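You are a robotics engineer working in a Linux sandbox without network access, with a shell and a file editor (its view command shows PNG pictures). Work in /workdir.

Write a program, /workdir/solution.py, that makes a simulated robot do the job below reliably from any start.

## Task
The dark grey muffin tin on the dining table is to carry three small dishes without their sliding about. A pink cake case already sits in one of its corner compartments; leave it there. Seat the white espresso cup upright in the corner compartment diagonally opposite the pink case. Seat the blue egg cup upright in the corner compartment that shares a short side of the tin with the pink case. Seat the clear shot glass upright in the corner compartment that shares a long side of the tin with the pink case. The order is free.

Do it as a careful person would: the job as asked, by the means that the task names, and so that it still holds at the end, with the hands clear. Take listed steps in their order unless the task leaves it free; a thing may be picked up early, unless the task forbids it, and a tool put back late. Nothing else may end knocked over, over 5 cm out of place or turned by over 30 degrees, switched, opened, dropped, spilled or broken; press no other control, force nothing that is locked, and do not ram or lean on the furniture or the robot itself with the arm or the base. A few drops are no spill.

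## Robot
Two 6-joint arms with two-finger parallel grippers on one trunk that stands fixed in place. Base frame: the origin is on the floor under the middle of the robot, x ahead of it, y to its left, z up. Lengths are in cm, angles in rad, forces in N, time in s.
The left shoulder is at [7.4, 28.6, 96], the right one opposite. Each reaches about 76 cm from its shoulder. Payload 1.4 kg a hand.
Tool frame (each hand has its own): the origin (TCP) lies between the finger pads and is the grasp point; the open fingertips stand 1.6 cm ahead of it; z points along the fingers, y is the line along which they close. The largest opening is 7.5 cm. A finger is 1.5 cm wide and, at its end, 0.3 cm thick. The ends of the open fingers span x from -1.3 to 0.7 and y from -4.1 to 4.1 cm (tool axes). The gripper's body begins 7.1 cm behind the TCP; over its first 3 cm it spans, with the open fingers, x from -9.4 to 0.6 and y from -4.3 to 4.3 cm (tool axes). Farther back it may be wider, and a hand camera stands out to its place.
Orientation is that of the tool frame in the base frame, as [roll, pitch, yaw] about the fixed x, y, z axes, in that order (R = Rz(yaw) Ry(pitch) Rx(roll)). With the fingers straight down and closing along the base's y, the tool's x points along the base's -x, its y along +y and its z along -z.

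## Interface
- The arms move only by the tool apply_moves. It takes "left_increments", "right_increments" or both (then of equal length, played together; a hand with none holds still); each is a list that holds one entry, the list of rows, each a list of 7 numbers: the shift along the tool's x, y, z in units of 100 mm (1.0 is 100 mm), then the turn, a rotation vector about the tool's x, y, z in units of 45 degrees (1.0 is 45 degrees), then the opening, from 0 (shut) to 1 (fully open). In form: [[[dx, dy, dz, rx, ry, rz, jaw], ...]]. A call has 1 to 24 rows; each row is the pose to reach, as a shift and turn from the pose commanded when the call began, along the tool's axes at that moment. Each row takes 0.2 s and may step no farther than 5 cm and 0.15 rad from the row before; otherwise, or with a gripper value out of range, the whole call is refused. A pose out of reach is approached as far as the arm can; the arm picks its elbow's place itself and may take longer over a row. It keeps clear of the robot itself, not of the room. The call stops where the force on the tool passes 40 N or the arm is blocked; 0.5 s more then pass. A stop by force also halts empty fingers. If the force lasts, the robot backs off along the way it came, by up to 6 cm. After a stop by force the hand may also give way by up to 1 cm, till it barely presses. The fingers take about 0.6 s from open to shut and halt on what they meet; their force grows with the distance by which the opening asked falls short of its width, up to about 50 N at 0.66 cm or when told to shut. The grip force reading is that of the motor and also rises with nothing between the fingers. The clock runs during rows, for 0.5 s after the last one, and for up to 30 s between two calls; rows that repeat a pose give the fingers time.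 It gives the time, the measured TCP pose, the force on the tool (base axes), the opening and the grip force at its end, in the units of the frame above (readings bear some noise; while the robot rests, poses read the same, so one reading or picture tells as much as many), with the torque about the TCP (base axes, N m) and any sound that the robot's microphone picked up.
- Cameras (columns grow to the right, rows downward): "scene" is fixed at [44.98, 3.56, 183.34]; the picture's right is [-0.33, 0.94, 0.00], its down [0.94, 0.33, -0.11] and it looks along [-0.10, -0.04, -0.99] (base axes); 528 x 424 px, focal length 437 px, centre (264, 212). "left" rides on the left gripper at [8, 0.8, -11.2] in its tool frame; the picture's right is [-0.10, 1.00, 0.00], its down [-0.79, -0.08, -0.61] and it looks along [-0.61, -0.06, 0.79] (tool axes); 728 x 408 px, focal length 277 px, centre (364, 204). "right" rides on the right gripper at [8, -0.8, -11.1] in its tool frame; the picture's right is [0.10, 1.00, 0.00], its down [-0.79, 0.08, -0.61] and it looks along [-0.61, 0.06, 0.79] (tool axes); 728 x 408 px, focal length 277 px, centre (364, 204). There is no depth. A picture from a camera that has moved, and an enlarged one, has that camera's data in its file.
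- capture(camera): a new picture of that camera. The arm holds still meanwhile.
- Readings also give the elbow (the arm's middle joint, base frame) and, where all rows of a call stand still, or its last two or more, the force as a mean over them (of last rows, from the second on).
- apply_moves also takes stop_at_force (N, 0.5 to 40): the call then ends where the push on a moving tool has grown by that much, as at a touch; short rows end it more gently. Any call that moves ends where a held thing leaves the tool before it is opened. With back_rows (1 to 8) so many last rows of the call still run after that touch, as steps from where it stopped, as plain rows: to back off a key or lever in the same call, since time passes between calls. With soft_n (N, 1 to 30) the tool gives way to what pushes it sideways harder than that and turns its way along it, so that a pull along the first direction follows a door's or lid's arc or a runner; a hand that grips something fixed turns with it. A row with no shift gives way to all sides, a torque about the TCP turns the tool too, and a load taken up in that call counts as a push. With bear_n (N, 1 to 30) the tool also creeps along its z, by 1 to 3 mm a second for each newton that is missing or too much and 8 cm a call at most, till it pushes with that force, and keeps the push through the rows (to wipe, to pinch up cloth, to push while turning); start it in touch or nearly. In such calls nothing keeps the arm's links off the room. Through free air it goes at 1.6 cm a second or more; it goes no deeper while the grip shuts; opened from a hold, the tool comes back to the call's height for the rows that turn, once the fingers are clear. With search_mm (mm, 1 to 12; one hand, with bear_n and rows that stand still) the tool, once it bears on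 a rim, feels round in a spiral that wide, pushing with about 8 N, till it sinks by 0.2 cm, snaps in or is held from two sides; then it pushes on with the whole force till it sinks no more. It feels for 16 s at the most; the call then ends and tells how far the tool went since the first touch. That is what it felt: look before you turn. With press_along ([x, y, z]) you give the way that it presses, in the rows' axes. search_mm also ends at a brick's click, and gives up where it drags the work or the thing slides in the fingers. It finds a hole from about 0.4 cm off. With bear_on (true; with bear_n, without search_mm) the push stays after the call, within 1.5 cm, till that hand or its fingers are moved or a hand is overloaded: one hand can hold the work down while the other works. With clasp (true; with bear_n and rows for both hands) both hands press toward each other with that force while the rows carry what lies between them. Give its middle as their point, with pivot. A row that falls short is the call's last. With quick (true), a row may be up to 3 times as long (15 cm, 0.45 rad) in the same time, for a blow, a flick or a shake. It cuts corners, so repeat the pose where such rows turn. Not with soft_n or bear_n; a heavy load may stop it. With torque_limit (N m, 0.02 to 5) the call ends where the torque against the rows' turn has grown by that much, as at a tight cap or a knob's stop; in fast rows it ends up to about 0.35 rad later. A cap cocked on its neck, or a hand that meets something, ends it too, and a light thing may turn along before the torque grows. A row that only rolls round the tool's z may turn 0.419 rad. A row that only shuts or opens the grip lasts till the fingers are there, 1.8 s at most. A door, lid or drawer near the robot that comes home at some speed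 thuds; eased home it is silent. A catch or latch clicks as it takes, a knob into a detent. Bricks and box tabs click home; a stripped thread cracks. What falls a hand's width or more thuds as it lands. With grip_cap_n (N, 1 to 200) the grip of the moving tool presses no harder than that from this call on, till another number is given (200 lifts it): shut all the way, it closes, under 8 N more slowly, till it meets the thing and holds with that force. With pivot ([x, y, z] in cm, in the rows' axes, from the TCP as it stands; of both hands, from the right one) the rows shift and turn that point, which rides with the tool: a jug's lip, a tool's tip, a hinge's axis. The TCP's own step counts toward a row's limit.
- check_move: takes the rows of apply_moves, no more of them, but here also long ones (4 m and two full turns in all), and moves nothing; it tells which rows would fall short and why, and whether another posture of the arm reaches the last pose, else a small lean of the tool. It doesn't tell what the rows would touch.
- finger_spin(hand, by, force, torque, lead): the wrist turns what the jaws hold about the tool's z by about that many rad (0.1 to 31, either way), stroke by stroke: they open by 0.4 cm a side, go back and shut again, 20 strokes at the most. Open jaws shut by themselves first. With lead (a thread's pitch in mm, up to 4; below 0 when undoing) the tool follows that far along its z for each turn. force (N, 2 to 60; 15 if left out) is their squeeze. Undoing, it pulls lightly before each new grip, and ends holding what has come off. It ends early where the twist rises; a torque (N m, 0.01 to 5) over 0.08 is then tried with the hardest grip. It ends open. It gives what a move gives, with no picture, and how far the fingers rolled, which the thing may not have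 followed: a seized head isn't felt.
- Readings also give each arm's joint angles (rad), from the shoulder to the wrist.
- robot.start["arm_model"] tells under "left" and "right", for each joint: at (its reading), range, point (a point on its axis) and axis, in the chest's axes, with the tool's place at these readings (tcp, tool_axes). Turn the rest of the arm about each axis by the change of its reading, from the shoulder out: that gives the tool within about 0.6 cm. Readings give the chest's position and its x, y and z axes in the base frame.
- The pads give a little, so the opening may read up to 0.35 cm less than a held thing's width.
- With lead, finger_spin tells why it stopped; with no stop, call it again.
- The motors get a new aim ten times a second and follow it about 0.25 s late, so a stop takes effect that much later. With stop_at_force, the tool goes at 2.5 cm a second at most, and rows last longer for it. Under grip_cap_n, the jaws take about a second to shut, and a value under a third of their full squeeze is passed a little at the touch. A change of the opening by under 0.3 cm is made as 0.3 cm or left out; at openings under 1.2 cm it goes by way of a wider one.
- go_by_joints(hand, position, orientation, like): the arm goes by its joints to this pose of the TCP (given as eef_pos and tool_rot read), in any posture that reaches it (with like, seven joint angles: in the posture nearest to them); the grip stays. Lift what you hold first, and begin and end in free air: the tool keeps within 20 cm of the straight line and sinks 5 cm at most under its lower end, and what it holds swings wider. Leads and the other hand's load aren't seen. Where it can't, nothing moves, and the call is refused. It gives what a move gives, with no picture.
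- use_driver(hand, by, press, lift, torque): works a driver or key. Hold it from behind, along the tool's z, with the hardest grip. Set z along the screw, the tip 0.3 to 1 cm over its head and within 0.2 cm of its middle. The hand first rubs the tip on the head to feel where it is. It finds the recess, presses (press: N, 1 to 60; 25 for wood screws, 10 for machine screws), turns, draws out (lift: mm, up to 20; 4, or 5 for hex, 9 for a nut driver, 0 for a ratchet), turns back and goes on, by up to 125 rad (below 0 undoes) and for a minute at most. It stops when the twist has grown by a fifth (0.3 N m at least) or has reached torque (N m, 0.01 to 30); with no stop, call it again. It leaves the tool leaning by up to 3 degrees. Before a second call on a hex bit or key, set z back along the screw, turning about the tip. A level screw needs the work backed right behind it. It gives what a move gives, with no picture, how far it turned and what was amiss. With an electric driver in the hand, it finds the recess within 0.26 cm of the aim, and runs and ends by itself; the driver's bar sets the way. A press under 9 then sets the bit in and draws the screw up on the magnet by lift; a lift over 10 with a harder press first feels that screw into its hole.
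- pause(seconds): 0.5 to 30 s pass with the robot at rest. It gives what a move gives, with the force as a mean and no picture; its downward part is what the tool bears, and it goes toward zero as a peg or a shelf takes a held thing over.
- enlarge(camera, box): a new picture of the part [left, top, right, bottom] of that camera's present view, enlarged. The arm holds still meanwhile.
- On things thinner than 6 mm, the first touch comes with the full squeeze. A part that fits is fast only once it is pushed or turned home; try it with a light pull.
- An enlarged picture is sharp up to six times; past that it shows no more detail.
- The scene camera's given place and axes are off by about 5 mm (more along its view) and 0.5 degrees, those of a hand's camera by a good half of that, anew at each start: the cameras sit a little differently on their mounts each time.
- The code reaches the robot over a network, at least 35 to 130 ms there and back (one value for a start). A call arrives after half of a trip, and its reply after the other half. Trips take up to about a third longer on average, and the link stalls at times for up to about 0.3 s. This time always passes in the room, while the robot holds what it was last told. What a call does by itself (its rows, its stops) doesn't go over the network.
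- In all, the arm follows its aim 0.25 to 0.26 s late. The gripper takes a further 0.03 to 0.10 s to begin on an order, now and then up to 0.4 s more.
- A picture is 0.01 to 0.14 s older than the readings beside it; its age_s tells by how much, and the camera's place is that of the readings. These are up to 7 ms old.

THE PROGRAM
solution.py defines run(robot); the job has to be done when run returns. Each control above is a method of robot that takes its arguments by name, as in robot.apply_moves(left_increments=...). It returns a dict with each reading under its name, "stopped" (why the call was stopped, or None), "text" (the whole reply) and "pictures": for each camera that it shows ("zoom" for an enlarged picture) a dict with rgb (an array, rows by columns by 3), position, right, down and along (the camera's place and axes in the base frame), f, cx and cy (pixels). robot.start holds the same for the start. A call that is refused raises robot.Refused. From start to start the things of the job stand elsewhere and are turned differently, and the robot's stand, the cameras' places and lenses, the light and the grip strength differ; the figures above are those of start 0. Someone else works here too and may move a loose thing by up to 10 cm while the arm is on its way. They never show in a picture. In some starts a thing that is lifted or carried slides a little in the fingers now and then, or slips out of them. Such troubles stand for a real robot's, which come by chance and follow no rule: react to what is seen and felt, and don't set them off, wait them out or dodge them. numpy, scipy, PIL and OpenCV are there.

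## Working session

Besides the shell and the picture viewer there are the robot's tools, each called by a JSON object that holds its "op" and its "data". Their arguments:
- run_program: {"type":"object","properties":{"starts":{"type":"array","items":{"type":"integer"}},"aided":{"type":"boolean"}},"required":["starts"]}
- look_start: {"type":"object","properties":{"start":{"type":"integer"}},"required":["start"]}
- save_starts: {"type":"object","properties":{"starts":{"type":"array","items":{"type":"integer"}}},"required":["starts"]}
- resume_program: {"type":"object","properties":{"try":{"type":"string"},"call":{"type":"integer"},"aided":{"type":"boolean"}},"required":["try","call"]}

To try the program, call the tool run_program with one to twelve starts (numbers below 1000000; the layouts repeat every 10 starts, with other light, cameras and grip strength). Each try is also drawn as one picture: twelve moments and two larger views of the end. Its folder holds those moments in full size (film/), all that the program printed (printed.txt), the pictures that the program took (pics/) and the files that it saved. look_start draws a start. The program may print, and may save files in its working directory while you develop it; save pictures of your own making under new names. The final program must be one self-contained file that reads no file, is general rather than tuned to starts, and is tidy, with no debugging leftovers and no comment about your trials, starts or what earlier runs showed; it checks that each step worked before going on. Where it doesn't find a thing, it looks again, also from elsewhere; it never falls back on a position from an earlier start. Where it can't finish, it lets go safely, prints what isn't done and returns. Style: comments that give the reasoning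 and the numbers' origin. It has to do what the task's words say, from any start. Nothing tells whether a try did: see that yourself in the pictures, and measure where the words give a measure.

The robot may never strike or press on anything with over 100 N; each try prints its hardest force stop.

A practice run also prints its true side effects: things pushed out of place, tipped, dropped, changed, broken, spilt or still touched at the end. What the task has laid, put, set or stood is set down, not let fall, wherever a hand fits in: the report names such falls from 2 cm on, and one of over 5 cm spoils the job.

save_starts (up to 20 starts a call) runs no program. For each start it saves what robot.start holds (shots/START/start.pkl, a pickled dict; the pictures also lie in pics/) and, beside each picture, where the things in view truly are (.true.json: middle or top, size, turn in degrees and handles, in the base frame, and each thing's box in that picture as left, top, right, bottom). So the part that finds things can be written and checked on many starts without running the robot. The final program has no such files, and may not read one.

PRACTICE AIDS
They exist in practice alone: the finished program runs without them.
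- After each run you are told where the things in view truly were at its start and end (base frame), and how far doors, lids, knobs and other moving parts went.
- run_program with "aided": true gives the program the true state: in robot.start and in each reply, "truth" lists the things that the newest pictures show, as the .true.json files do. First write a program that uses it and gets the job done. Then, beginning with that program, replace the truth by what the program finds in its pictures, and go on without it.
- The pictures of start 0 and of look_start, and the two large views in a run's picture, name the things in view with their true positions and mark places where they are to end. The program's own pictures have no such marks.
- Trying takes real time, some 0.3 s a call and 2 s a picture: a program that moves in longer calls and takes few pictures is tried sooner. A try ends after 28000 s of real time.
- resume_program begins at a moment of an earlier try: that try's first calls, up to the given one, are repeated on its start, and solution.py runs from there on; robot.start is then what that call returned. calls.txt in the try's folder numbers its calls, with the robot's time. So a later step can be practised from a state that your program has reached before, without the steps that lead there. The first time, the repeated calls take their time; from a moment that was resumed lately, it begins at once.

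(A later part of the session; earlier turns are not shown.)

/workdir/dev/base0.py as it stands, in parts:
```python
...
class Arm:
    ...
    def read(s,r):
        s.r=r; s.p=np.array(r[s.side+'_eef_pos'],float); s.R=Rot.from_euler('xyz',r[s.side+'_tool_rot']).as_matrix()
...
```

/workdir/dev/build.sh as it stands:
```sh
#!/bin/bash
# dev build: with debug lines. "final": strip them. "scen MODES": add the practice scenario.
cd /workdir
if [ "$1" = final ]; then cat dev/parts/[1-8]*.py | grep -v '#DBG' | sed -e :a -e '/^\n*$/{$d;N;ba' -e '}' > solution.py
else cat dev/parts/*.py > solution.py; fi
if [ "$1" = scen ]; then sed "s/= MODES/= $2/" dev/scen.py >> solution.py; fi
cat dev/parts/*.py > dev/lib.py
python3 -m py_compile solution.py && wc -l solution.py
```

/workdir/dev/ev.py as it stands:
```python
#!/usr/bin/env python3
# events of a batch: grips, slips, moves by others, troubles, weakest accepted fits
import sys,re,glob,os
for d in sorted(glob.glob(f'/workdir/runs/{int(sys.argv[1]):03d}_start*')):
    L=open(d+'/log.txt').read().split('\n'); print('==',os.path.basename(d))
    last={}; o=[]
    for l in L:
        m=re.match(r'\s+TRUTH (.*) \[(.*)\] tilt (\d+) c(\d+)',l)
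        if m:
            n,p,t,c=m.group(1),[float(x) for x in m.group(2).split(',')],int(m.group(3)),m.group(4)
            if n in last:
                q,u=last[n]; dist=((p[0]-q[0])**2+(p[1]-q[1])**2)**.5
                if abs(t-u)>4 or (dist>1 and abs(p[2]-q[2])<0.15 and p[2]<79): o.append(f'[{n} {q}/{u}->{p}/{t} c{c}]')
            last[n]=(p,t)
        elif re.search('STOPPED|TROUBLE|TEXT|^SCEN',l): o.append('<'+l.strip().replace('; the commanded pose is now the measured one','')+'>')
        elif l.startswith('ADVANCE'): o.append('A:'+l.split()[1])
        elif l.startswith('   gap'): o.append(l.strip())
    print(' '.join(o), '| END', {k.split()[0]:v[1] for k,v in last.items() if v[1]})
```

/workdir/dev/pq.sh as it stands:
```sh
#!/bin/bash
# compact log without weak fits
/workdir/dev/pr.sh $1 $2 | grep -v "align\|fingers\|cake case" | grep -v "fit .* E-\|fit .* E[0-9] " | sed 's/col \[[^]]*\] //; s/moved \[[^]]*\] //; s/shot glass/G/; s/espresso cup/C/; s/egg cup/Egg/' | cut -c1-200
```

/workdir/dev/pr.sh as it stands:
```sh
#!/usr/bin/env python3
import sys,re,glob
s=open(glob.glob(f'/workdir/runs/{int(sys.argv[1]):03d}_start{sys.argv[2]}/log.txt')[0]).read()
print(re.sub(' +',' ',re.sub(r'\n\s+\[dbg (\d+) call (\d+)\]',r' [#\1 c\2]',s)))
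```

{"op": "run_program", "data": {"starts": [70,71,72,73,74,75,76,77,78,79], "aided": true}}

```text
start 70: the program ran to its end; ended at 157 s after 131 calls; force stops 0; side effects: none; picture: runs/032_start70/film.png
truly, at the start (base frame, cm): espresso cup middle [48.4, -28.3, 78.8], turned -71.0 degrees; muffin tin top [57.3, -17.0, 76.5], turned -90.0 degrees; egg cup middle [51.1, 31.4, 78.4], turned -68.0 degrees; muffin tin top [57.3, 7.0, 76.5], turned -90.0 degrees; shot glass middle [36.9, -27.0, 78.8], turned 161.0 degrees; muffin tin top [40.7, -17.0, 76.4], turned -90.0 degrees; cake case middle [40.7, 7.0, 78.1], turned -90.0 degrees; muffin tin middle [49.0, -5.0, 77.7], turned -90.0 degrees
truly, at the end (base frame, cm): espresso cup middle [57.3, -17.0, 79.9], turned -56.0 degrees; muffin tin top [57.3, -17.0, 76.5], turned -90.0 degrees; egg cup middle [57.4, 6.8, 78.9], turned -97.0 degrees; muffin tin top [57.3, 7.0, 76.5], turned -90.0 degrees; shot glass middle [40.5, -16.9, 79.2], turned 177.0 degrees; muffin tin top [40.7, -17.0, 76.4], turned -90.0 degrees

start 71: the program ran to its end; ended at 182 s after 146 calls; force stops 0; side effects: none; picture: runs/032_start71/film.png
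truly, at the start (base frame, cm): espresso cup middle [46.0, -29.0, 78.8], turned -90.0 degrees; muffin tin top [52.3, -17.0, 76.5], turned -90.0 degrees; egg cup middle [44.1, 19.1, 78.4], turned 95.0 degrees; muffin tin top [52.3, 7.0, 76.5], turned -90.0 degrees; shot glass middle [38.1, -30.1, 78.8], turned -90.0 degrees; muffin tin top [35.7, -17.0, 76.4], turned -90.0 degrees; cake case middle [35.7, 7.0, 78.1], turned -90.0 degrees; muffin tin middle [44.0, -5.0, 77.7], turned -90.0 degrees
truly, at the end (base frame, cm): espresso cup middle [52.3, -17.0, 79.9], turned -61.0 degrees; muffin tin top [52.3, -17.1, 76.5], turned -90.0 degrees; egg cup middle [52.3, 6.9, 78.9], turned 78.0 degrees; muffin tin top [52.3, 6.9, 76.5], turned -90.0 degrees; shot glass middle [35.5, -17.0, 79.2], turned -60.0 degrees
Starting afresh, as the espresso cup is not where it was.

start 72: the program ran to its end; ended at 161 s after 130 calls; force stops 0; side effects: none; picture: runs/032_start72/film.png
truly, at the start (base frame, cm): espresso cup middle [49.5, -27.2, 78.8], turned -7.0 degrees; muffin tin top [57.3, -17.0, 76.5], turned -90.0 degrees; egg cup middle [54.2, 25.1, 78.4], turned 67.0 degrees; muffin tin top [57.3, 7.0, 76.5], turned -90.0 degrees; shot glass middle [38.2, -30.4, 78.8], turned 142.0 degrees; muffin tin top [40.7, -17.0, 76.4], turned -90.0 degrees; cake case middle [40.7, 7.0, 78.1], turned -90.0 degrees; muffin tin middle [49.0, -5.0, 77.7], turned -90.0 degrees
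truly, at the end (base frame, cm): espresso cup middle [57.3, -17.0, 79.9], turned 8.0 degrees; muffin tin top [57.4, -17.0, 76.5], turned -90.0 degrees; egg cup middle [57.5, 6.9, 78.9], turned 38.0 degrees; muffin tin top [57.3, 7.0, 76.5], turned -90.0 degrees; shot glass middle [40.6, -17.1, 79.2], turned 158.0 degrees; muffin tin top [40.7, -17.0, 76.4], turned -90.0 degrees

start 73: the program ran to its end; ended at 178 s after 147 calls; force stops 0; side effects: none; picture: runs/032_start73/film.png
truly, at the start (base frame, cm): espresso cup middle [50.4, -28.3, 78.8], turned 94.0 degrees; muffin tin top [57.3, -17.0, 76.5], turned -90.0 degrees; egg cup middle [43.2, 24.0, 78.4], turned -103.0 degrees; muffin tin top [57.3, 7.0, 76.5], turned -90.0 degrees; shot glass middle [36.9, -27.9, 78.8], turned -173.0 degrees; muffin tin top [40.7, -17.0, 76.4], turned -90.0 degrees; cake case middle [40.7, 7.0, 78.1], turned -90.0 degrees; muffin tin middle [49.0, -5.0, 77.7], turned -90.0 degrees
truly, at the end (base frame, cm): espresso cup middle [57.3, -17.0, 79.9], turned 108.0 degrees; muffin tin top [57.3, -17.0, 76.5], turned -90.0 degrees; egg cup middle [57.4, 7.0, 78.9], turned -115.0 degrees; muffin tin top [57.3, 7.0, 76.5], turned -90.0 degrees; shot glass middle [40.5, -17.0, 79.2], turned -159.0 degrees; muffin tin top [40.7, -17.0, 76.4], turned -90.0 degrees
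Starting afresh, as the egg cup is not where it was.

start 74: the program ran to its end; ended at 165 s after 145 calls; force stops 0; side effects: none; picture: runs/032_start74/film.png
truly, at the start (base frame, cm): espresso cup middle [46.0, -28.2, 78.8], turned 49.0 degrees; muffin tin top [52.3, -17.0, 76.5], turned -90.0 degrees; egg cup middle [48.7, 32.4, 78.4], turned 135.0 degrees; muffin tin top [52.3, 7.0, 76.5], turned -90.0 degrees; shot glass middle [32.9, -30.1, 78.8], turned -16.0 degrees; muffin tin top [35.7, -17.0, 76.4], turned -90.0 degrees; cake case middle [35.7, 7.0, 78.1], turned -90.0 degrees; muffin tin middle [44.0, -5.0, 77.7], turned -90.0 degrees
truly, at the end (base frame, cm): espresso cup middle [52.3, -17.0, 79.9], turned 65.0 degrees; muffin tin top [52.3, -17.0, 76.5], turned -90.0 degrees; egg cup middle [52.3, 7.0, 78.9], turned 90.0 degrees; muffin tin top [52.3, 7.0, 76.5], turned -90.0 degrees; shot glass middle [35.7, -17.2, 79.2], turned 30.0 degrees; muffin tin top [35.7, -17.0, 76.4], turned -90.0 degrees
Starting afresh, as the shot glass is not where it was.

start 75: the program ran to its end; ended at 163 s after 131 calls; force stops 0; side effects: none; picture: runs/032_start75/film.png
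truly, at the start (base frame, cm): espresso cup middle [39.0, -23.0, 78.8], turned 85.0 degrees; muffin tin top [52.3, -12.0, 76.5], turned -90.0 degrees; egg cup middle [45.1, 36.9, 78.4], turned -1.0 degrees; muffin tin top [52.3, 12.0, 76.5], turned -90.0 degrees; shot glass middle [34.2, -30.4, 78.8], turned -87.0 degrees; muffin tin top [35.7, -12.0, 76.4], turned -90.0 degrees; cake case middle [35.7, 12.0, 78.1], turned -90.0 degrees; muffin tin middle [44.0, 0.0, 77.7], turned -90.0 degrees
truly, at the end (base frame, cm): espresso cup middle [52.3, -12.0, 79.9], turned 87.0 degrees; muffin tin top [52.3, -12.0, 76.5], turned -90.0 degrees; egg cup middle [52.3, 11.9, 78.9], turned -35.0 degrees; muffin tin top [52.3, 12.0, 76.5], turned -90.0 degrees; shot glass middle [35.7, -11.8, 79.2], turned -57.0 degrees; cake case middle [35.6, 12.0, 78.3], turned -90.0 degrees

start 76: the program ran to its end; ended at 163 s after 134 calls; force stops 0; side effects: none; picture: runs/032_start76/film.png
truly, at the start (base frame, cm): espresso cup middle [49.7, -27.9, 78.8], turned -25.0 degrees; muffin tin top [57.3, -17.0, 76.5], turned -90.0 degrees; egg cup middle [49.8, 18.5, 78.4], turned -174.0 degrees; muffin tin top [57.3, 7.0, 76.5], turned -90.0 degrees; shot glass middle [39.4, -33.0, 78.8], turned 104.0 degrees; muffin tin top [40.7, -17.0, 76.4], turned -90.0 degrees; cake case middle [40.7, 7.0, 78.1], turned -90.0 degrees; muffin tin middle [49.0, -5.0, 77.7], turned -90.0 degrees
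truly, at the end (base frame, cm): espresso cup middle [57.3, -17.0, 79.9], turned -9.0 degrees; muffin tin top [57.4, -17.0, 76.5], turned -90.0 degrees; egg cup middle [57.3, 6.9, 78.9], turned 169.0 degrees; muffin tin top [57.3, 7.0, 76.5], turned -90.0 degrees; shot glass middle [40.8, -16.9, 79.2], turned 134.0 degrees; muffin tin top [40.7, -17.0, 76.4], turned -90.0 degrees

start 77: the program ran to its end; ended at 159 s after 133 calls; force stops 0; side effects: none; picture: runs/032_start77/film.png
truly, at the start (base frame, cm): espresso cup middle [52.1, -28.9, 78.8], turned 97.0 degrees; muffin tin top [62.3, -17.0, 76.5], turned -90.0 degrees; egg cup middle [54.4, 29.4, 78.4], turned -28.0 degrees; muffin tin top [62.3, 7.0, 76.5], turned -90.0 degrees; shot glass middle [44.5, -34.0, 78.8], turned 80.0 degrees; muffin tin top [45.7, -17.0, 76.4], turned -90.0 degrees; cake case middle [45.7, 7.0, 78.1], turned -90.0 degrees; muffin tin middle [54.0, -5.0, 77.7], turned -90.0 degrees
truly, at the end (base frame, cm): espresso cup middle [62.3, -17.0, 79.9], turned 112.0 degrees; muffin tin top [62.3, -17.0, 76.5], turned -90.0 degrees; egg cup middle [62.4, 6.9, 78.9], turned -43.0 degrees; muffin tin top [62.3, 7.0, 76.5], turned -90.0 degrees; shot glass middle [45.7, -17.0, 79.2], turned 95.0 degrees; muffin tin top [45.7, -17.0, 76.4], turned -90.0 degrees

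start 78: the program ran to its end; ended at 167 s after 133 calls; force stops 0; side effects: none; picture: runs/032_start78/film.png
truly, at the start (base frame, cm): espresso cup middle [51.0, -29.0, 78.8], turned -90.0 degrees; muffin tin top [57.3, -17.0, 76.5], turned -90.0 degrees; egg cup middle [42.0, 32.2, 78.4], turned -100.0 degrees; muffin tin top [57.3, 7.0, 76.5], turned -90.0 degrees; shot glass middle [38.5, -35.2, 78.8], turned 155.0 degrees; muffin tin top [40.7, -17.0, 76.4], turned -90.0 degrees; cake case middle [40.7, 7.0, 78.1], turned -90.0 degrees; muffin tin middle [49.0, -5.0, 77.7], turned -90.0 degrees
truly, at the end (base frame, cm): espresso cup middle [57.3, -17.0, 79.9], turned -74.0 degrees; muffin tin top [57.4, -17.0, 76.5], turned -90.0 degrees; egg cup middle [57.3, 6.9, 78.9], turned -130.0 degrees; muffin tin top [57.3, 7.0, 76.5], turned -90.0 degrees; shot glass middle [40.7, -17.0, 79.2], turned -159.0 degrees; muffin tin top [40.7, -17.0, 76.4], turned -90.0 degrees

start 79: the program ran to its end; ended at 162 s after 132 calls; force stops 0; side effects: none; picture: runs/032_start79/film.png
truly, at the start (base frame, cm): espresso cup middle [48.8, -26.9, 78.8], turned 90.0 degrees; muffin tin top [57.3, -17.0, 76.5], turned -90.0 degrees; egg cup middle [42.7, 30.1, 78.4], turned -47.0 degrees; muffin tin top [57.3, 7.0, 76.5], turned -90.0 degrees; shot glass middle [41.2, -29.7, 78.8], turned -95.0 degrees; muffin tin top [40.7, -17.0, 76.4], turned -90.0 degrees; cake case middle [40.7, 7.0, 78.1], turned -90.0 degrees; muffin tin middle [49.0, -5.0, 77.7], turned -90.0 degrees
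truly, at the end (base frame, cm): espresso cup middle [57.3, -17.1, 79.9], turned 119.0 degrees; muffin tin top [57.3, -17.1, 76.5], turned -90.0 degrees; egg cup middle [57.3, 6.9, 78.9], turned -77.0 degrees; muffin tin top [57.3, 6.9, 76.5], turned -90.0 degrees; shot glass middle [40.6, -17.0, 79.2], turned -83.0 degrees; muffin tin top [40.6, -17.0, 76.4], turned -90.0 degrees
```

```bash
cd /workdir; python3 dev/ev.py 32; dev/pq.sh 032 75 | tail -60
```

```text
== 032_start70
A:egg gap 4.46 A:shot gap 4.42 A:espresso gap 5.8 | END {'espresso': 2}
== 032_start71
A:egg gap 4.45 A:shot gap 4.39 A:espresso [espresso cup [46.0, -29.0, 78.8]/0->[46.1, -34.8, 78.8]/0 c96] <TROUBLE the espresso cup is not where it was> A:espresso gap 5.79 | END {'espresso': 1}
== 032_start72
A:egg gap 4.44 A:shot gap 4.19 A:espresso gap 5.91 | END {}
== 032_start73
A:egg [egg cup [43.2, 24.0, 78.4]/0->[49.9, 17.4, 78.4]/0 c13] <TROUBLE the egg cup is not where it was> A:egg gap 4.46 A:shot gap 4.29 A:espresso gap 6.01 | END {}
== 032_start74
A:egg gap 4.42 A:shot [shot glass [32.9, -30.1, 78.8]/0->[36.2, -39.3, 78.8]/0 c53] <TROUBLE the shot glass is not where it was> A:shot gap 4.21 A:espresso gap 6.01 | END {'espresso': 1}
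== 032_start75
A:egg gap 4.45 A:shot gap 4.39 A:espresso gap 5.82 | END {}
== 032_start76
A:egg gap 4.47 A:shot gap 4.25 A:espresso gap 6.0 | END {'espresso': 1}
== 032_start77
A:egg gap 4.44 A:shot gap 4.34 A:espresso gap 6.0 | END {}
== 032_start78
A:egg gap 4.45 A:shot gap 4.37 A:espresso gap 6.04 | END {}
== 032_start79
A:egg gap 4.44 A:shot gap 4.37 A:espresso gap 5.84 | END {}
 PLAN stage 0 cost 0.4 goal [ 52.8 -11.1 79.9] tilt 0 right grip [-0.3 0. -0.6] pitch 20 z [ 0.33 0.09 -0.94] y [-0.26 0.97 0. ] gap 7.7
 move right [ 37.5 -22.5 86.4] miss [-0. 0. 0.03] gap 7.5 elbow 2.16
 fit C E69 0.85 at [ 39.64 -22.04 78.79] tilt 0 hd -28 [#75 c97]
 grip error [ 0.01 0.15 -6.03]
 move right [ 38.6 -22.3 83.6] miss [-0.05 0.03 0.03] gap 7.5 elbow 2.19
 fit C E64 0.81 at [ 39.62 -22. 78.8 ] tilt 0 hd -26 [#77 c100]
 grip error [ 0. 0.06 -3.08]
 move right [ 39.5 -22. 80.8] miss [-0.09 -0.13 -0.02] gap 7.5 elbow 2.18
 fit C E55 0.78 at [ 39.63 -21.97 78.83] tilt 0 hd -31 [#79 c103]
 grip error [ 0.12 -0.06 -0.03]
 TRUTH C [39.0, -23.1, 78.8] tilt 0 c104
 gap 5.82
 PLAN stage 0 cost 0.2 goal [ 52.8 -11.1 79.9] tilt 0 right grip [-0.5 0. -0.6] pitch 20 z [ 0.32 0.09 -0.94] y [-0.26 0.97 0. ] gap 7.7
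 TRUTH C [38.7, -23.2, 83.3] tilt 1 c105
 move right [ 39.6 -22.1 85.6] miss [-0.2 -0.09 -0.25] gap 5.82 elbow 2.10
 TRUTH C [38.8, -23.2, 83.3] tilt 1 c106
 fit C E39 0.76 at [0.57 0.05 1.97] tilt 160 hd -179 [#81 c107]
 fit C E43 0.81 at [0.61 0.05 1.91] tilt 160 hd -179 [#82 c107]
 fit C E43 0.81 at [0.61 0.05 1.91] tilt 160 hd -179 [#83 c107]
 held [-0.33 0.02 -0.67] [-0.34 -0.01 -0.94]
 PLAN stage 0 cost 0.2 goal [ 52.8 -11.1 79.9] tilt 0 right grip [-0.3 0. -0.7] pitch 20 z [ 0.33 0.09 -0.94] y [-0.28 0.96 -0.01] gap 7.7
 TRUTH C [52.1, -12.2, 83.4] tilt 0 c108
 move right [ 52.8 -11.1 85.6] miss [-0.04 -0.03 -0.2 ] gap 5.82 elbow 1.21
 TRUTH C [52.1, -12.2, 83.3] tilt 1 c109
 fit C E47 0.89 at [0.62 0.04 1.91] tilt 160 hd -179 [#85 c110]
 fit C E47 0.89 at [0.62 0.04 1.91] tilt 160 hd -179 [#86 c110]
 fit C E47 0.89 at [0.62 0.04 1.91] tilt 160 hd -179 [#87 c110]
 held [-0.33 0.02 -0.67] [-0.34 -0.01 -0.94]
 TRUTH C [52.2, -12.1, 82.7] tilt 0 c111
 move right [ 52.8 -11.1 84.8] miss [-0.09 0.03 -0.06] gap 5.82 elbow 1.24
 fit C E50 0.88 at [0.62 0.04 1.91] tilt 160 hd -179 [#89 c113]
 fit C E50 0.88 at [0.62 0.04 1.9 ] tilt 160 hd -179 [#90 c113]
 fit C E50 0.88 at [0.62 0.04 1.9 ] tilt 160 hd -179 [#91 c113]
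 held [-0.32 0.02 -0.68] [-0.34 -0.01 -0.94]
 TRUTH C [52.1, -12.1, 80.6] tilt 0 c114
 move right [ 52.8 -11.1 82.9] miss [-0.14 -0.03 -0.32] gap 5.82 elbow 1.27
 TRUTH C [52.1, -12.0, 80.7] tilt 0 c115
 move right [ 52.8 -11.1 82.9] miss [-0.04 -0.1 -0.08] gap 5.82 elbow 1.27
 TRUTH C [52.2, -12.0, 80.7] tilt 0 c117
 fit C E50 0.86 at [0.63 0.04 1.9 ] tilt 160 hd -179 [#93 c117]
 fit C E50 0.86 at [0.63 0.04 1.9 ] tilt 160 hd -179 [#94 c117]
 fit C E50 0.86 at [0.63 0.04 1.9 ] tilt 160 hd -179 [#95 c117]
 held [-0.32 0.02 -0.69] [-0.35 -0.01 -0.94]
 TRUTH C [52.3, -11.9, 79.9] tilt 0 c118
 touch right [ 52.8 -11.1 81.6] miss [0.02 0.02 0.28] gap 5.82 elbow 1.28
 fit C E55 0.89 at [0.63 0.04 1.9 ] tilt 160 hd -179 [#97 c120]
 fit C E55 0.89 at [0.63 0.04 1.9 ] tilt 160 hd -179 [#98 c120]
 fit C E55 0.89 at [0.63 0.04 1.9 ] tilt 160 hd -179 [#99 c120]
 held [-0.32 0.02 -0.68] [-0.34 -0.01 -0.94]
 down [-0. 0.1 0.06]
 TRUTH C [52.3, -12.0, 80.0] tilt 0 c121
 TRUTH C [52.3, -12.0, 79.9] tilt 0 c122
 move right [ 51. -11.5 87.6] miss [0.34 0.17 0.29] gap 7.5 elbow 1.30
 fit C E69 0.86 at [ 52.84 -10.98 79.86] tilt 1 hd -43 [#101 c126]
 move right [ 51.3 -11.4 93.3] miss [ 0.06 -0. -0.01] gap 7.5 elbow 1.12
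 move right [ 23.3 -50.7 98. ] miss [ 0.09 -0.11 0.35] gap 7.5 elbow 1.86
SURVEY tin [44.55 0.98 79.35] [0.001 1. 0. ]
 fit Egg E80 0.91 at [52.88 12.9 79.09] tilt 1 hd -135 [#102 c130]
 fit G E48 0.80 at [ 36.34 -10.82 79.37] tilt 2 hd 175 [#103 c131] [#104 c131]
```

View /workdir/runs/032_start75/film.png

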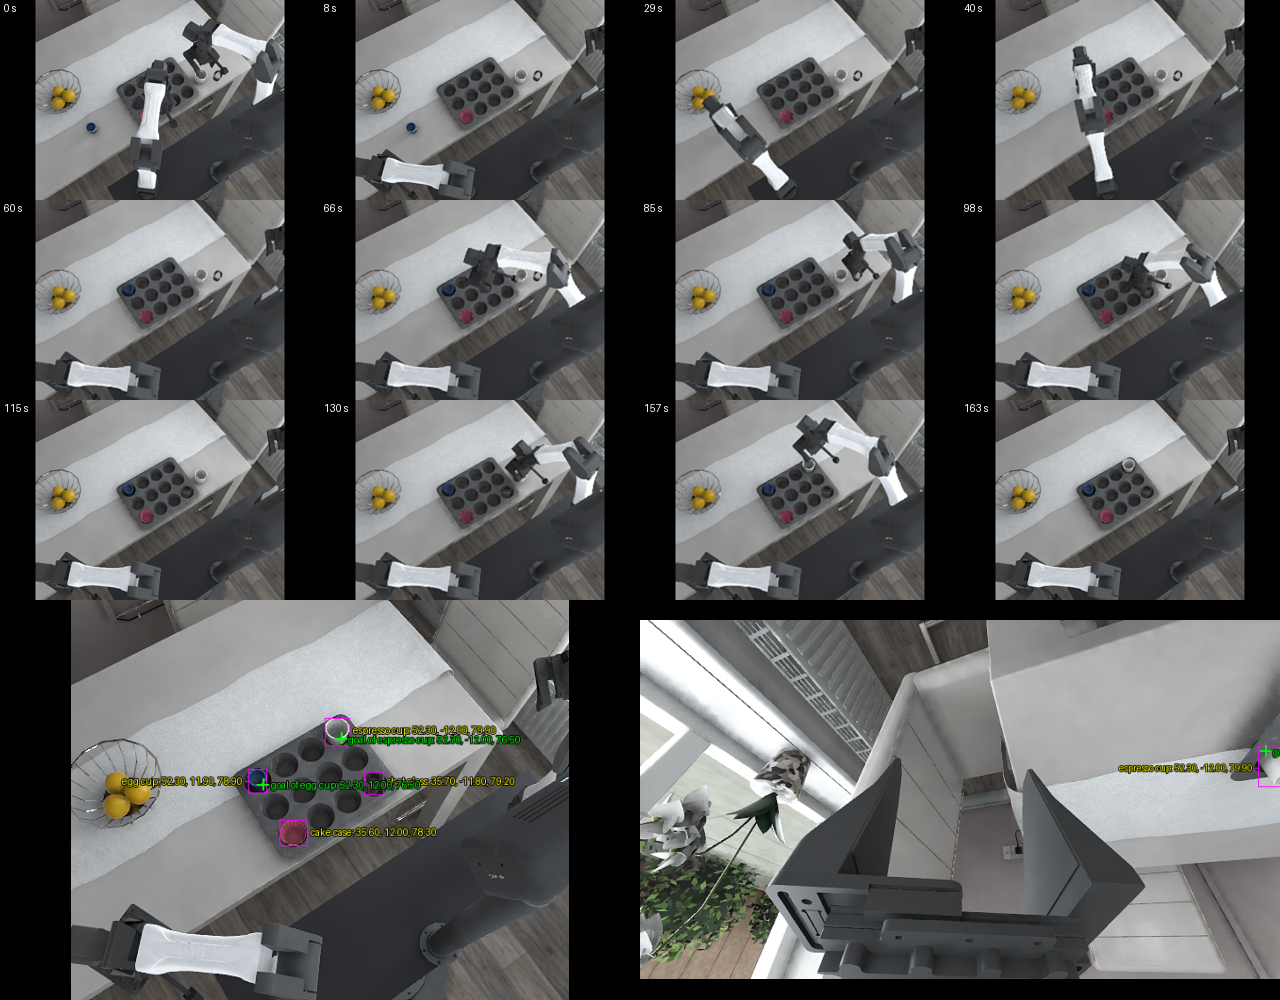

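```bash
cd /workdir; grep -n "TRUTH \(cake\|muffin\)" runs/032_start75/log.txt; for r in runs/032_start7*; do echo $r; grep "TRUTH \(cake\|muffin\)" $r/log.txt | tr '\n' ';' | sed 's/ *TRUTH//g'; echo; done; python3 - <<'E'
import json
for l in open('/workdir/runs/032_start75/truth.jsonl'):
    c,t=json.loads(l)
    if c in (1,40,60,90,117,118,121,122,126,131): print(c,{k:(v['centre'],v['tilt']) for k,v in t.items()})
E
```

```text
4:      TRUTH cake case [35.7, 12.0, 78.1] tilt 0 c0
5:      TRUTH muffin tin [44.0, 0.0, 77.7] tilt 0 c0
102:      TRUTH cake case [35.7, 12.0, 78.2] tilt 0 c35
115:      TRUTH cake case [35.7, 12.0, 78.3] tilt 0 c38
117:      TRUTH cake case [35.6, 12.0, 78.3] tilt 0 c39
runs/032_start70
 cake case [40.7, 7.0, 78.1] tilt 0 c0; muffin tin [49.0, -5.0, 77.7] tilt 0 c0; cake case [40.7, 7.0, 78.2] tilt 0 c36; cake case [40.7, 7.0, 78.3] tilt 0 c39;
runs/032_start71
 cake case [35.7, 7.0, 78.1] tilt 0 c0; muffin tin [44.0, -5.0, 77.7] tilt 0 c0; muffin tin [44.0, -5.1, 77.7] tilt 0 c42; cake case [35.6, 7.0, 78.2] tilt 0 c42; cake case [35.6, 7.0, 78.3] tilt 0 c82; muffin tin [44.0, -5.0, 77.7] tilt 0 c134;
runs/032_start72
 cake case [40.7, 7.0, 78.1] tilt 0 c0; muffin tin [49.0, -5.0, 77.7] tilt 0 c0; cake case [40.7, 7.0, 78.2] tilt 0 c38; cake case [40.7, 7.0, 78.3] tilt 0 c80; cake case [40.6, 7.0, 78.3] tilt 0 c81;
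runs/032_start73
 cake case [40.7, 7.0, 78.1] tilt 0 c0; muffin tin [49.0, -5.0, 77.7] tilt 0 c0; cake case [40.6, 7.0, 78.2] tilt 0 c52; cake case [40.6, 7.0, 78.3] tilt 0 c96;
runs/032_start74
 cake case [35.7, 7.0, 78.1] tilt 0 c0; muffin tin [44.0, -5.0, 77.7] tilt 0 c0; cake case [35.7, 7.0, 78.2] tilt 0 c35; cake case [35.7, 7.0, 78.3] tilt 0 c38; cake case [35.6, 7.0, 78.3] tilt 0 c136; cake case [35.7, 7.0, 78.3] tilt 0 c137;
runs/032_start75
 cake case [35.7, 12.0, 78.1] tilt 0 c0; muffin tin [44.0, 0.0, 77.7] tilt 0 c0; cake case [35.7, 12.0, 78.2] tilt 0 c35; cake case [35.7, 12.0, 78.3] tilt 0 c38; cake case [35.6, 12.0, 78.3] tilt 0 c39;
runs/032_start76
 cake case [40.7, 7.0, 78.1] tilt 0 c0; muffin tin [49.0, -5.0, 77.7] tilt 0 c0; cake case [40.7, 7.0, 78.2] tilt 0 c40; cake case [40.7, 7.0, 78.3] tilt 0 c41; cake case [40.6, 7.0, 78.3] tilt 0 c121;
runs/032_start77
 cake case [45.7, 7.0, 78.1] tilt 0 c0; muffin tin [54.0, -5.0, 77.7] tilt 0 c0; cake case [45.7, 7.0, 78.2] tilt 0 c40; cake case [45.7, 7.0, 78.3] tilt 0 c42;
runs/032_start78
 cake case [40.7, 7.0, 78.1] tilt 0 c0; muffin tin [49.0, -5.0, 77.7] tilt 0 c0; cake case [40.7, 7.0, 78.2] tilt 0 c38; cake case [40.6, 7.0, 78.3] tilt 0 c40;
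runs/032_start79
 cake case [40.7, 7.0, 78.1] tilt 0 c0; muffin tin [49.0, -5.0, 77.7] tilt 0 c0; cake case [40.7, 7.0, 78.2] tilt 0 c41; cake case [40.7, 7.0, 78.3] tilt 0 c44;
1 {'espresso cup': ([39.0, -23.0, 78.8], 0), 'egg cup': ([45.1, 36.9, 78.4], 0), 'shot glass': ([34.2, -30.4, 78.8], 0), 'cake case': ([35.7, 12.0, 78.1], 0), 'muffin tin': ([44.0, 0.0, 77.7], 0)}
40 {'espresso cup': ([39.0, -23.0, 78.8], 0), 'egg cup': ([52.3, 11.9, 78.9], 0), 'shot glass': ([34.2, -30.4, 78.8], 0), 'cake case': ([35.6, 12.0, 78.3], 0), 'muffin tin': ([44.0, 0.0, 77.7], 0)}
60 {'espresso cup': ([39.0, -23.0, 78.8], 0), 'egg cup': ([52.3, 11.9, 78.9], 0), 'shot glass': ([34.2, -30.4, 78.8], 0), 'cake case': ([35.6, 12.0, 78.3], 0), 'muffin tin': ([44.0, 0.0, 77.7], 0)}
90 {'espresso cup': ([39.0, -23.0, 78.8], 0), 'egg cup': ([52.3, 11.9, 78.9], 0), 'shot glass': ([35.7, -11.8, 79.2], 0), 'cake case': ([35.6, 12.0, 78.3], 0), 'muffin tin': ([44.0, 0.0, 77.7], 0)}
117 {'espresso cup': ([52.2, -12.0, 80.7], 0), 'egg cup': ([52.3, 11.9, 78.9], 0), 'shot glass': ([35.7, -11.8, 79.2], 0), 'cake case': ([35.6, 12.0, 78.3], 0), 'muffin tin': ([44.0, 0.0, 77.7], 0)}
118 {'espresso cup': ([52.3, -11.9, 79.9], 0), 'egg cup': ([52.3, 11.9, 78.9], 0), 'shot glass': ([35.7, -11.8, 79.2], 0), 'cake case': ([35.6, 12.0, 78.3], 0), 'muffin tin': ([44.0, 0.0, 77.7], 0)}
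121 {'espresso cup': ([52.3, -12.0, 80.0], 0), 'egg cup': ([52.3, 11.9, 78.9], 0), 'shot glass': ([35.7, -11.8, 79.2], 0), 'cake case': ([35.6, 12.0, 78.3], 0), 'muffin tin': ([44.0, 0.0, 77.7], 0)}
122 {'espresso cup': ([52.3, -12.0, 79.9], 0), 'egg cup': ([52.3, 11.9, 78.9], 0), 'shot glass': ([35.7, -11.8, 79.2], 0), 'cake case': ([35.6, 12.0, 78.3], 0), 'muffin tin': ([44.0, 0.0, 77.7], 0)}
126 {'espresso cup': ([52.3, -12.0, 79.9], 0), 'egg cup': ([52.3, 11.9, 78.9], 0), 'shot glass': ([35.7, -11.8, 79.2], 0), 'cake case': ([35.6, 12.0, 78.3], 0), 'muffin tin': ([44.0, 0.0, 77.7], 0)}
131 {'espresso cup': ([52.3, -12.0, 79.9], 0), 'egg cup': ([52.3, 11.9, 78.9], 0), 'shot glass': ([35.7, -11.8, 79.2], 0), 'cake case': ([35.6, 12.0, 78.3], 0), 'muffin tin': ([44.0, 0.0, 77.7], 0)}
```

```bash
cd /workdir; dev/build.sh final; awk 'length>100' solution.py; grep -n "log(\|show(\|Spy\|truth\|DBG\|open(" solution.py; python3 - <<'E'
import ast,re
src=open('/workdir/solution.py').read()
t=ast.parse(src)
names=[]
for n in ast.walk(t):
    if isinstance(n,(ast.FunctionDef,ast.ClassDef)): names.append(n.name)
for n in t.body:
    if isinstance(n,ast.Assign):
        for x in ast.walk(n.targets[0]):
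            if isinstance(x,ast.Name): names.append(x.id)
    if isinstance(n,(ast.Import,ast.ImportFrom)):
        names+= [a.asname or a.name for a in n.names]
for n in ast.walk(t):
    if isinstance(n,ast.Attribute) and isinstance(n.ctx,ast.Store): names.append(n.attr)
ids=[n.id for n in ast.walk(t) if isinstance(n,ast.Name) and isinstance(n.ctx,ast.Load)]+[n.attr for n in ast.walk(t) if isinstance(n,ast.Attribute) and isinstance(n.ctx,ast.Load)]
print('unused',sorted({n for n in names if n not in ids}))
# unused locals
for f in ast.walk(t):
    if isinstance(f,ast.FunctionDef):
        st={n.id for n in ast.walk(f) if isinstance(n,ast.Name) and isinstance(n.ctx,ast.Store)}|{a.arg for a in f.args.args}
        ld={n.id for n in ast.walk(f) if isinstance(n,ast.Name) and isinstance(n.ctx,ast.Load)}
        u={x for x in st-ld if not x.startswith('_') and x not in('self','cls')}
        if u: print(f.name,u)
E
```

```text
1730 solution.py
162:        self.log = cv2.GaussianBlur(np.log(self.rgb.astype(np.float32) + 15), (0, 0), 0.9)
unused ['__init__', 'run']
```

{"op": "run_program", "data": {"starts": [100,101,102,103,104,105,106,107,108,109]}}

```text
start 100: the program ran to its end; ended at 177 s after 149 calls; force stops 0; side effects: none; picture: runs/033_start100/film.png
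truly, at the start (base frame, cm): espresso cup middle [48.4, -28.3, 78.8], turned -71.0 degrees; muffin tin top [57.3, -17.0, 76.5], turned -90.0 degrees; egg cup middle [51.1, 31.4, 78.4], turned -68.0 degrees; muffin tin top [57.3, 7.0, 76.5], turned -90.0 degrees; shot glass middle [36.9, -27.0, 78.8], turned 161.0 degrees; muffin tin top [40.7, -17.0, 76.4], turned -90.0 degrees; cake case middle [40.7, 7.0, 78.1], turned -90.0 degrees; muffin tin middle [49.0, -5.0, 77.7], turned -90.0 degrees
truly, at the end (base frame, cm): espresso cup middle [57.3, -17.0, 79.9], turned -56.0 degrees; muffin tin top [57.3, -17.0, 76.5], turned -90.0 degrees; egg cup middle [57.2, 7.0, 78.9], turned -100.0 degrees; muffin tin top [57.3, 7.0, 76.5], turned -90.0 degrees; shot glass middle [40.6, -17.1, 79.2], turned 177.0 degrees; muffin tin top [40.7, -17.0, 76.4], turned -90.0 degrees
Starting afresh, as the egg cup is not where it was.

start 101: the program ran to its end; ended at 200 s after 160 calls; force stops 0; side effects: none; picture: runs/033_start101/film.png
truly, at the start (base frame, cm): espresso cup middle [46.0, -29.0, 78.8], turned -90.0 degrees; muffin tin top [52.3, -17.0, 76.5], turned -90.0 degrees; egg cup middle [44.1, 19.1, 78.4], turned 95.0 degrees; muffin tin top [52.3, 7.0, 76.5], turned -90.0 degrees; shot glass middle [38.1, -30.1, 78.8], turned -90.0 degrees; muffin tin top [35.7, -17.0, 76.4], turned -90.0 degrees; cake case middle [35.7, 7.0, 78.1], turned -90.0 degrees; muffin tin middle [44.0, -5.0, 77.7], turned -90.0 degrees
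truly, at the end (base frame, cm): espresso cup middle [52.3, -17.1, 79.9], turned -74.0 degrees; muffin tin top [52.3, -17.1, 76.5], turned -90.0 degrees; egg cup middle [52.5, 6.8, 78.9], turned -116.0 degrees; muffin tin top [52.5, 6.9, 76.5], turned -90.0 degrees; shot glass middle [35.4, -17.0, 79.2], turned -60.0 degrees; muffin tin top [35.6, -17.0, 76.4], turned -90.0 degrees
Starting afresh, as stopped in row 1 (left hand): the held thing left the tool; the commanded pose is now the measured one.

start 102: the program ran to its end; ended at 185 s after 145 calls; force stops 0; side effects: none; picture: runs/033_start102/film.png
truly, at the start (base frame, cm): espresso cup middle [49.5, -27.2, 78.8], turned -7.0 degrees; muffin tin top [57.3, -17.0, 76.5], turned -90.0 degrees; egg cup middle [54.2, 25.1, 78.4], turned 67.0 degrees; muffin tin top [57.3, 7.0, 76.5], turned -90.0 degrees; shot glass middle [38.2, -30.4, 78.8], turned 142.0 degrees; muffin tin top [40.7, -17.0, 76.4], turned -90.0 degrees; cake case middle [40.7, 7.0, 78.1], turned -90.0 degrees; muffin tin middle [49.0, -5.0, 77.7], turned -90.0 degrees
truly, at the end (base frame, cm): espresso cup middle [57.3, -17.0, 79.9], turned 8.0 degrees; muffin tin top [57.3, -17.0, 76.5], turned -90.0 degrees; egg cup middle [57.4, 6.8, 78.9], turned 35.0 degrees; muffin tin top [57.3, 7.0, 76.5], turned -90.0 degrees; shot glass middle [40.4, -17.0, 79.2], turned 172.0 degrees; muffin tin top [40.7, -17.0, 76.4], turned -90.0 degrees
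Starting afresh, as the shot glass is not where it was.

start 103: the program ran to its end; ended at 152 s after 128 calls; force stops 0; side effects: none; picture: runs/033_start103/film.png
truly, at the start (base frame, cm): espresso cup middle [50.4, -28.3, 78.8], turned 94.0 degrees; muffin tin top [57.3, -17.0, 76.5], turned -90.0 degrees; egg cup middle [43.2, 24.0, 78.4], turned -103.0 degrees; muffin tin top [57.3, 7.0, 76.5], turned -90.0 degrees; shot glass middle [36.9, -27.9, 78.8], turned -173.0 degrees; muffin tin top [40.7, -17.0, 76.4], turned -90.0 degrees; cake case middle [40.7, 7.0, 78.1], turned -90.0 degrees; muffin tin middle [49.0, -5.0, 77.7], turned -90.0 degrees
truly, at the end (base frame, cm): espresso cup middle [57.3, -17.0, 79.9], turned 111.0 degrees; muffin tin top [57.4, -17.0, 76.5], turned -90.0 degrees; egg cup middle [57.2, 7.0, 78.9], turned -119.0 degrees; muffin tin top [57.3, 7.0, 76.5], turned -90.0 degrees; shot glass middle [40.7, -17.0, 79.2], turned -159.0 degrees; muffin tin top [40.7, -17.0, 76.4], turned -90.0 degrees

start 104: the program ran to its end; ended at 191 s after 151 calls; force stops 0; side effects: none; picture: runs/033_start104/film.png
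truly, at the start (base frame, cm): espresso cup middle [46.0, -28.2, 78.8], turned 49.0 degrees; muffin tin top [52.3, -17.0, 76.5], turned -90.0 degrees; egg cup middle [48.7, 32.4, 78.4], turned 135.0 degrees; muffin tin top [52.3, 7.0, 76.5], turned -90.0 degrees; shot glass middle [32.9, -30.1, 78.8], turned -16.0 degrees; muffin tin top [35.7, -17.0, 76.4], turned -90.0 degrees; cake case middle [35.7, 7.0, 78.1], turned -90.0 degrees; muffin tin middle [44.0, -5.0, 77.7], turned -90.0 degrees
truly, at the end (base frame, cm): espresso cup middle [52.3, -17.0, 79.9], turned 64.0 degrees; muffin tin top [52.3, -17.0, 76.5], turned -90.0 degrees; egg cup middle [52.3, 6.9, 78.9], turned 179.0 degrees; muffin tin top [52.3, 7.0, 76.5], turned -90.0 degrees; shot glass middle [35.7, -17.1, 79.2], turned 17.0 degrees; muffin tin top [35.6, -17.0, 76.4], turned -90.0 degrees
Starting afresh, as the shot glass is not where it was.

start 105: the program ran to its end; ended at 191 s after 147 calls; force stops 0; side effects: none; picture: runs/033_start105/film.png
truly, at the start (base frame, cm): espresso cup middle [39.0, -23.0, 78.8], turned 85.0 degrees; muffin tin top [52.3, -12.0, 76.5], turned -90.0 degrees; egg cup middle [45.1, 36.9, 78.4], turned -1.0 degrees; muffin tin top [52.3, 12.0, 76.5], turned -90.0 degrees; shot glass middle [34.2, -30.4, 78.8], turned -87.0 degrees; muffin tin top [35.7, -12.0, 76.4], turned -90.0 degrees; cake case middle [35.7, 12.0, 78.1], turned -90.0 degrees; muffin tin middle [44.0, 0.0, 77.7], turned -90.0 degrees
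truly, at the end (base frame, cm): espresso cup middle [52.3, -12.0, 79.9], turned 86.0 degrees; muffin tin top [52.4, -12.0, 76.6], turned -90.0 degrees; egg cup middle [52.2, 12.0, 79.0], turned -45.0 degrees; muffin tin top [52.4, 12.0, 76.6], turned -90.0 degrees; shot glass middle [35.8, -12.1, 79.2], turned -41.0 degrees; muffin tin top [35.7, -12.0, 76.4], turned -90.0 degrees
Starting afresh, as the shot glass is not where it was.

start 106: the program ran to its end; ended at 181 s after 147 calls; force stops 0; side effects: none; picture: runs/033_start106/film.png
truly, at the start (base frame, cm): espresso cup middle [49.7, -27.9, 78.8], turned -25.0 degrees; muffin tin top [57.3, -17.0, 76.5], turned -90.0 degrees; egg cup middle [49.8, 18.5, 78.4], turned -174.0 degrees; muffin tin top [57.3, 7.0, 76.5], turned -90.0 degrees; shot glass middle [39.4, -33.0, 78.8], turned 104.0 degrees; muffin tin top [40.7, -17.0, 76.4], turned -90.0 degrees; cake case middle [40.7, 7.0, 78.1], turned -90.0 degrees; muffin tin middle [49.0, -5.0, 77.7], turned -90.0 degrees
truly, at the end (base frame, cm): espresso cup middle [57.3, -17.0, 79.9], turned -10.0 degrees; muffin tin top [57.3, -17.0, 76.5], turned -90.0 degrees; egg cup middle [57.4, 6.8, 78.9], turned 156.0 degrees; muffin tin top [57.3, 7.0, 76.5], turned -90.0 degrees; shot glass middle [40.7, -17.1, 79.2], turned 137.0 degrees; muffin tin top [40.6, -17.0, 76.4], turned -90.0 degrees
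Starting afresh, as the egg cup is not where it was.

start 107: the program ran to its end; ended at 178 s after 145 calls; force stops 0; side effects: none; picture: runs/033_start107/film.png
truly, at the start (base frame, cm): espresso cup middle [52.1, -28.9, 78.8], turned 97.0 degrees; muffin tin top [62.3, -17.0, 76.5], turned -90.0 degrees; egg cup middle [54.4, 29.4, 78.4], turned -28.0 degrees; muffin tin top [62.3, 7.0, 76.5], turned -90.0 degrees; shot glass middle [44.5, -34.0, 78.8], turned 80.0 degrees; muffin tin top [45.7, -17.0, 76.4], turned -90.0 degrees; cake case middle [45.7, 7.0, 78.1], turned -90.0 degrees; muffin tin middle [54.0, -5.0, 77.7], turned -90.0 degrees
truly, at the end (base frame, cm): espresso cup middle [62.3, -17.0, 79.9], turned 113.0 degrees; muffin tin top [62.3, -17.0, 76.5], turned -90.0 degrees; egg cup middle [62.4, 6.8, 78.9], turned -73.0 degrees; muffin tin top [62.3, 7.0, 76.5], turned -90.0 degrees; shot glass middle [45.6, -17.1, 79.2], turned 95.0 degrees; muffin tin top [45.7, -17.0, 76.4], turned -90.0 degrees
Starting afresh, as the egg cup is not where it was.

start 108: the program ran to its end; ended at 163 s after 131 calls; force stops 0; side effects: none; picture: runs/033_start108/film.png
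truly, at the start (base frame, cm): espresso cup middle [51.0, -29.0, 78.8], turned -90.0 degrees; muffin tin top [57.3, -17.0, 76.5], turned -90.0 degrees; egg cup middle [42.0, 32.2, 78.4], turned -100.0 degrees; muffin tin top [57.3, 7.0, 76.5], turned -90.0 degrees; shot glass middle [38.5, -35.2, 78.8], turned 155.0 degrees; muffin tin top [40.7, -17.0, 76.4], turned -90.0 degrees; cake case middle [40.7, 7.0, 78.1], turned -90.0 degrees; muffin tin middle [49.0, -5.0, 77.7], turned -90.0 degrees
truly, at the end (base frame, cm): espresso cup middle [57.3, -17.0, 79.9], turned -75.0 degrees; muffin tin top [57.3, -17.0, 76.5], turned -90.0 degrees; egg cup middle [57.4, 6.8, 78.9], turned -129.0 degrees; muffin tin top [57.3, 7.0, 76.5], turned -90.0 degrees; shot glass middle [40.7, -16.9, 79.2], turned -159.0 degrees; muffin tin top [40.6, -17.0, 76.4], turned -90.0 degrees

start 109: the program ran to its end; ended at 162 s after 133 calls; force stops 0; side effects: none; picture: runs/033_start109/film.png
truly, at the start (base frame, cm): espresso cup middle [48.8, -26.9, 78.8], turned 90.0 degrees; muffin tin top [57.3, -17.0, 76.5], turned -90.0 degrees; egg cup middle [42.7, 30.1, 78.4], turned -47.0 degrees; muffin tin top [57.3, 7.0, 76.5], turned -90.0 degrees; shot glass middle [41.2, -29.7, 78.8], turned -95.0 degrees; muffin tin top [40.7, -17.0, 76.4], turned -90.0 degrees; cake case middle [40.7, 7.0, 78.1], turned -90.0 degrees; muffin tin middle [49.0, -5.0, 77.7], turned -90.0 degrees
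truly, at the end (base frame, cm): espresso cup middle [57.3, -17.0, 79.9], turned 119.0 degrees; muffin tin top [57.4, -17.0, 76.5], turned -90.0 degrees; egg cup middle [57.4, 6.9, 78.9], turned -77.0 degrees; muffin tin top [57.3, 7.0, 76.5], turned -90.0 degrees; shot glass middle [40.6, -17.0, 79.2], turned -81.0 degrees; muffin tin top [40.7, -17.0, 76.4], turned -90.0 degrees
```

```bash
cd /workdir; cp solution.py dev/final_v5.py; cp -r dev/parts dev/parts_v5; ls runs/033_start101 runs/033_start101/film; cat runs/033_start10*/printed.txt
```

```text
runs/033_start101:
calls.txt
film
film.png
pics
printed.txt
solution.py

runs/033_start101/film:
00_0s.png
01_13s.png
02_31s.png
03_47s.png
04_64s.png
05_80s.png
06_95s.png
07_111s.png
08_134s.png
09_153s.png
10_182s.png
11_200s.png
Starting afresh, as the egg cup is not where it was.
Starting afresh, as stopped in row 1 (left hand): the held thing left the tool; the commanded pose is now the measured one.
Starting afresh, as the shot glass is not where it was.
Starting afresh, as the shot glass is not where it was.
Starting afresh, as the shot glass is not where it was.
Starting afresh, as the egg cup is not where it was.
Starting afresh, as the egg cup is not where it was.
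```

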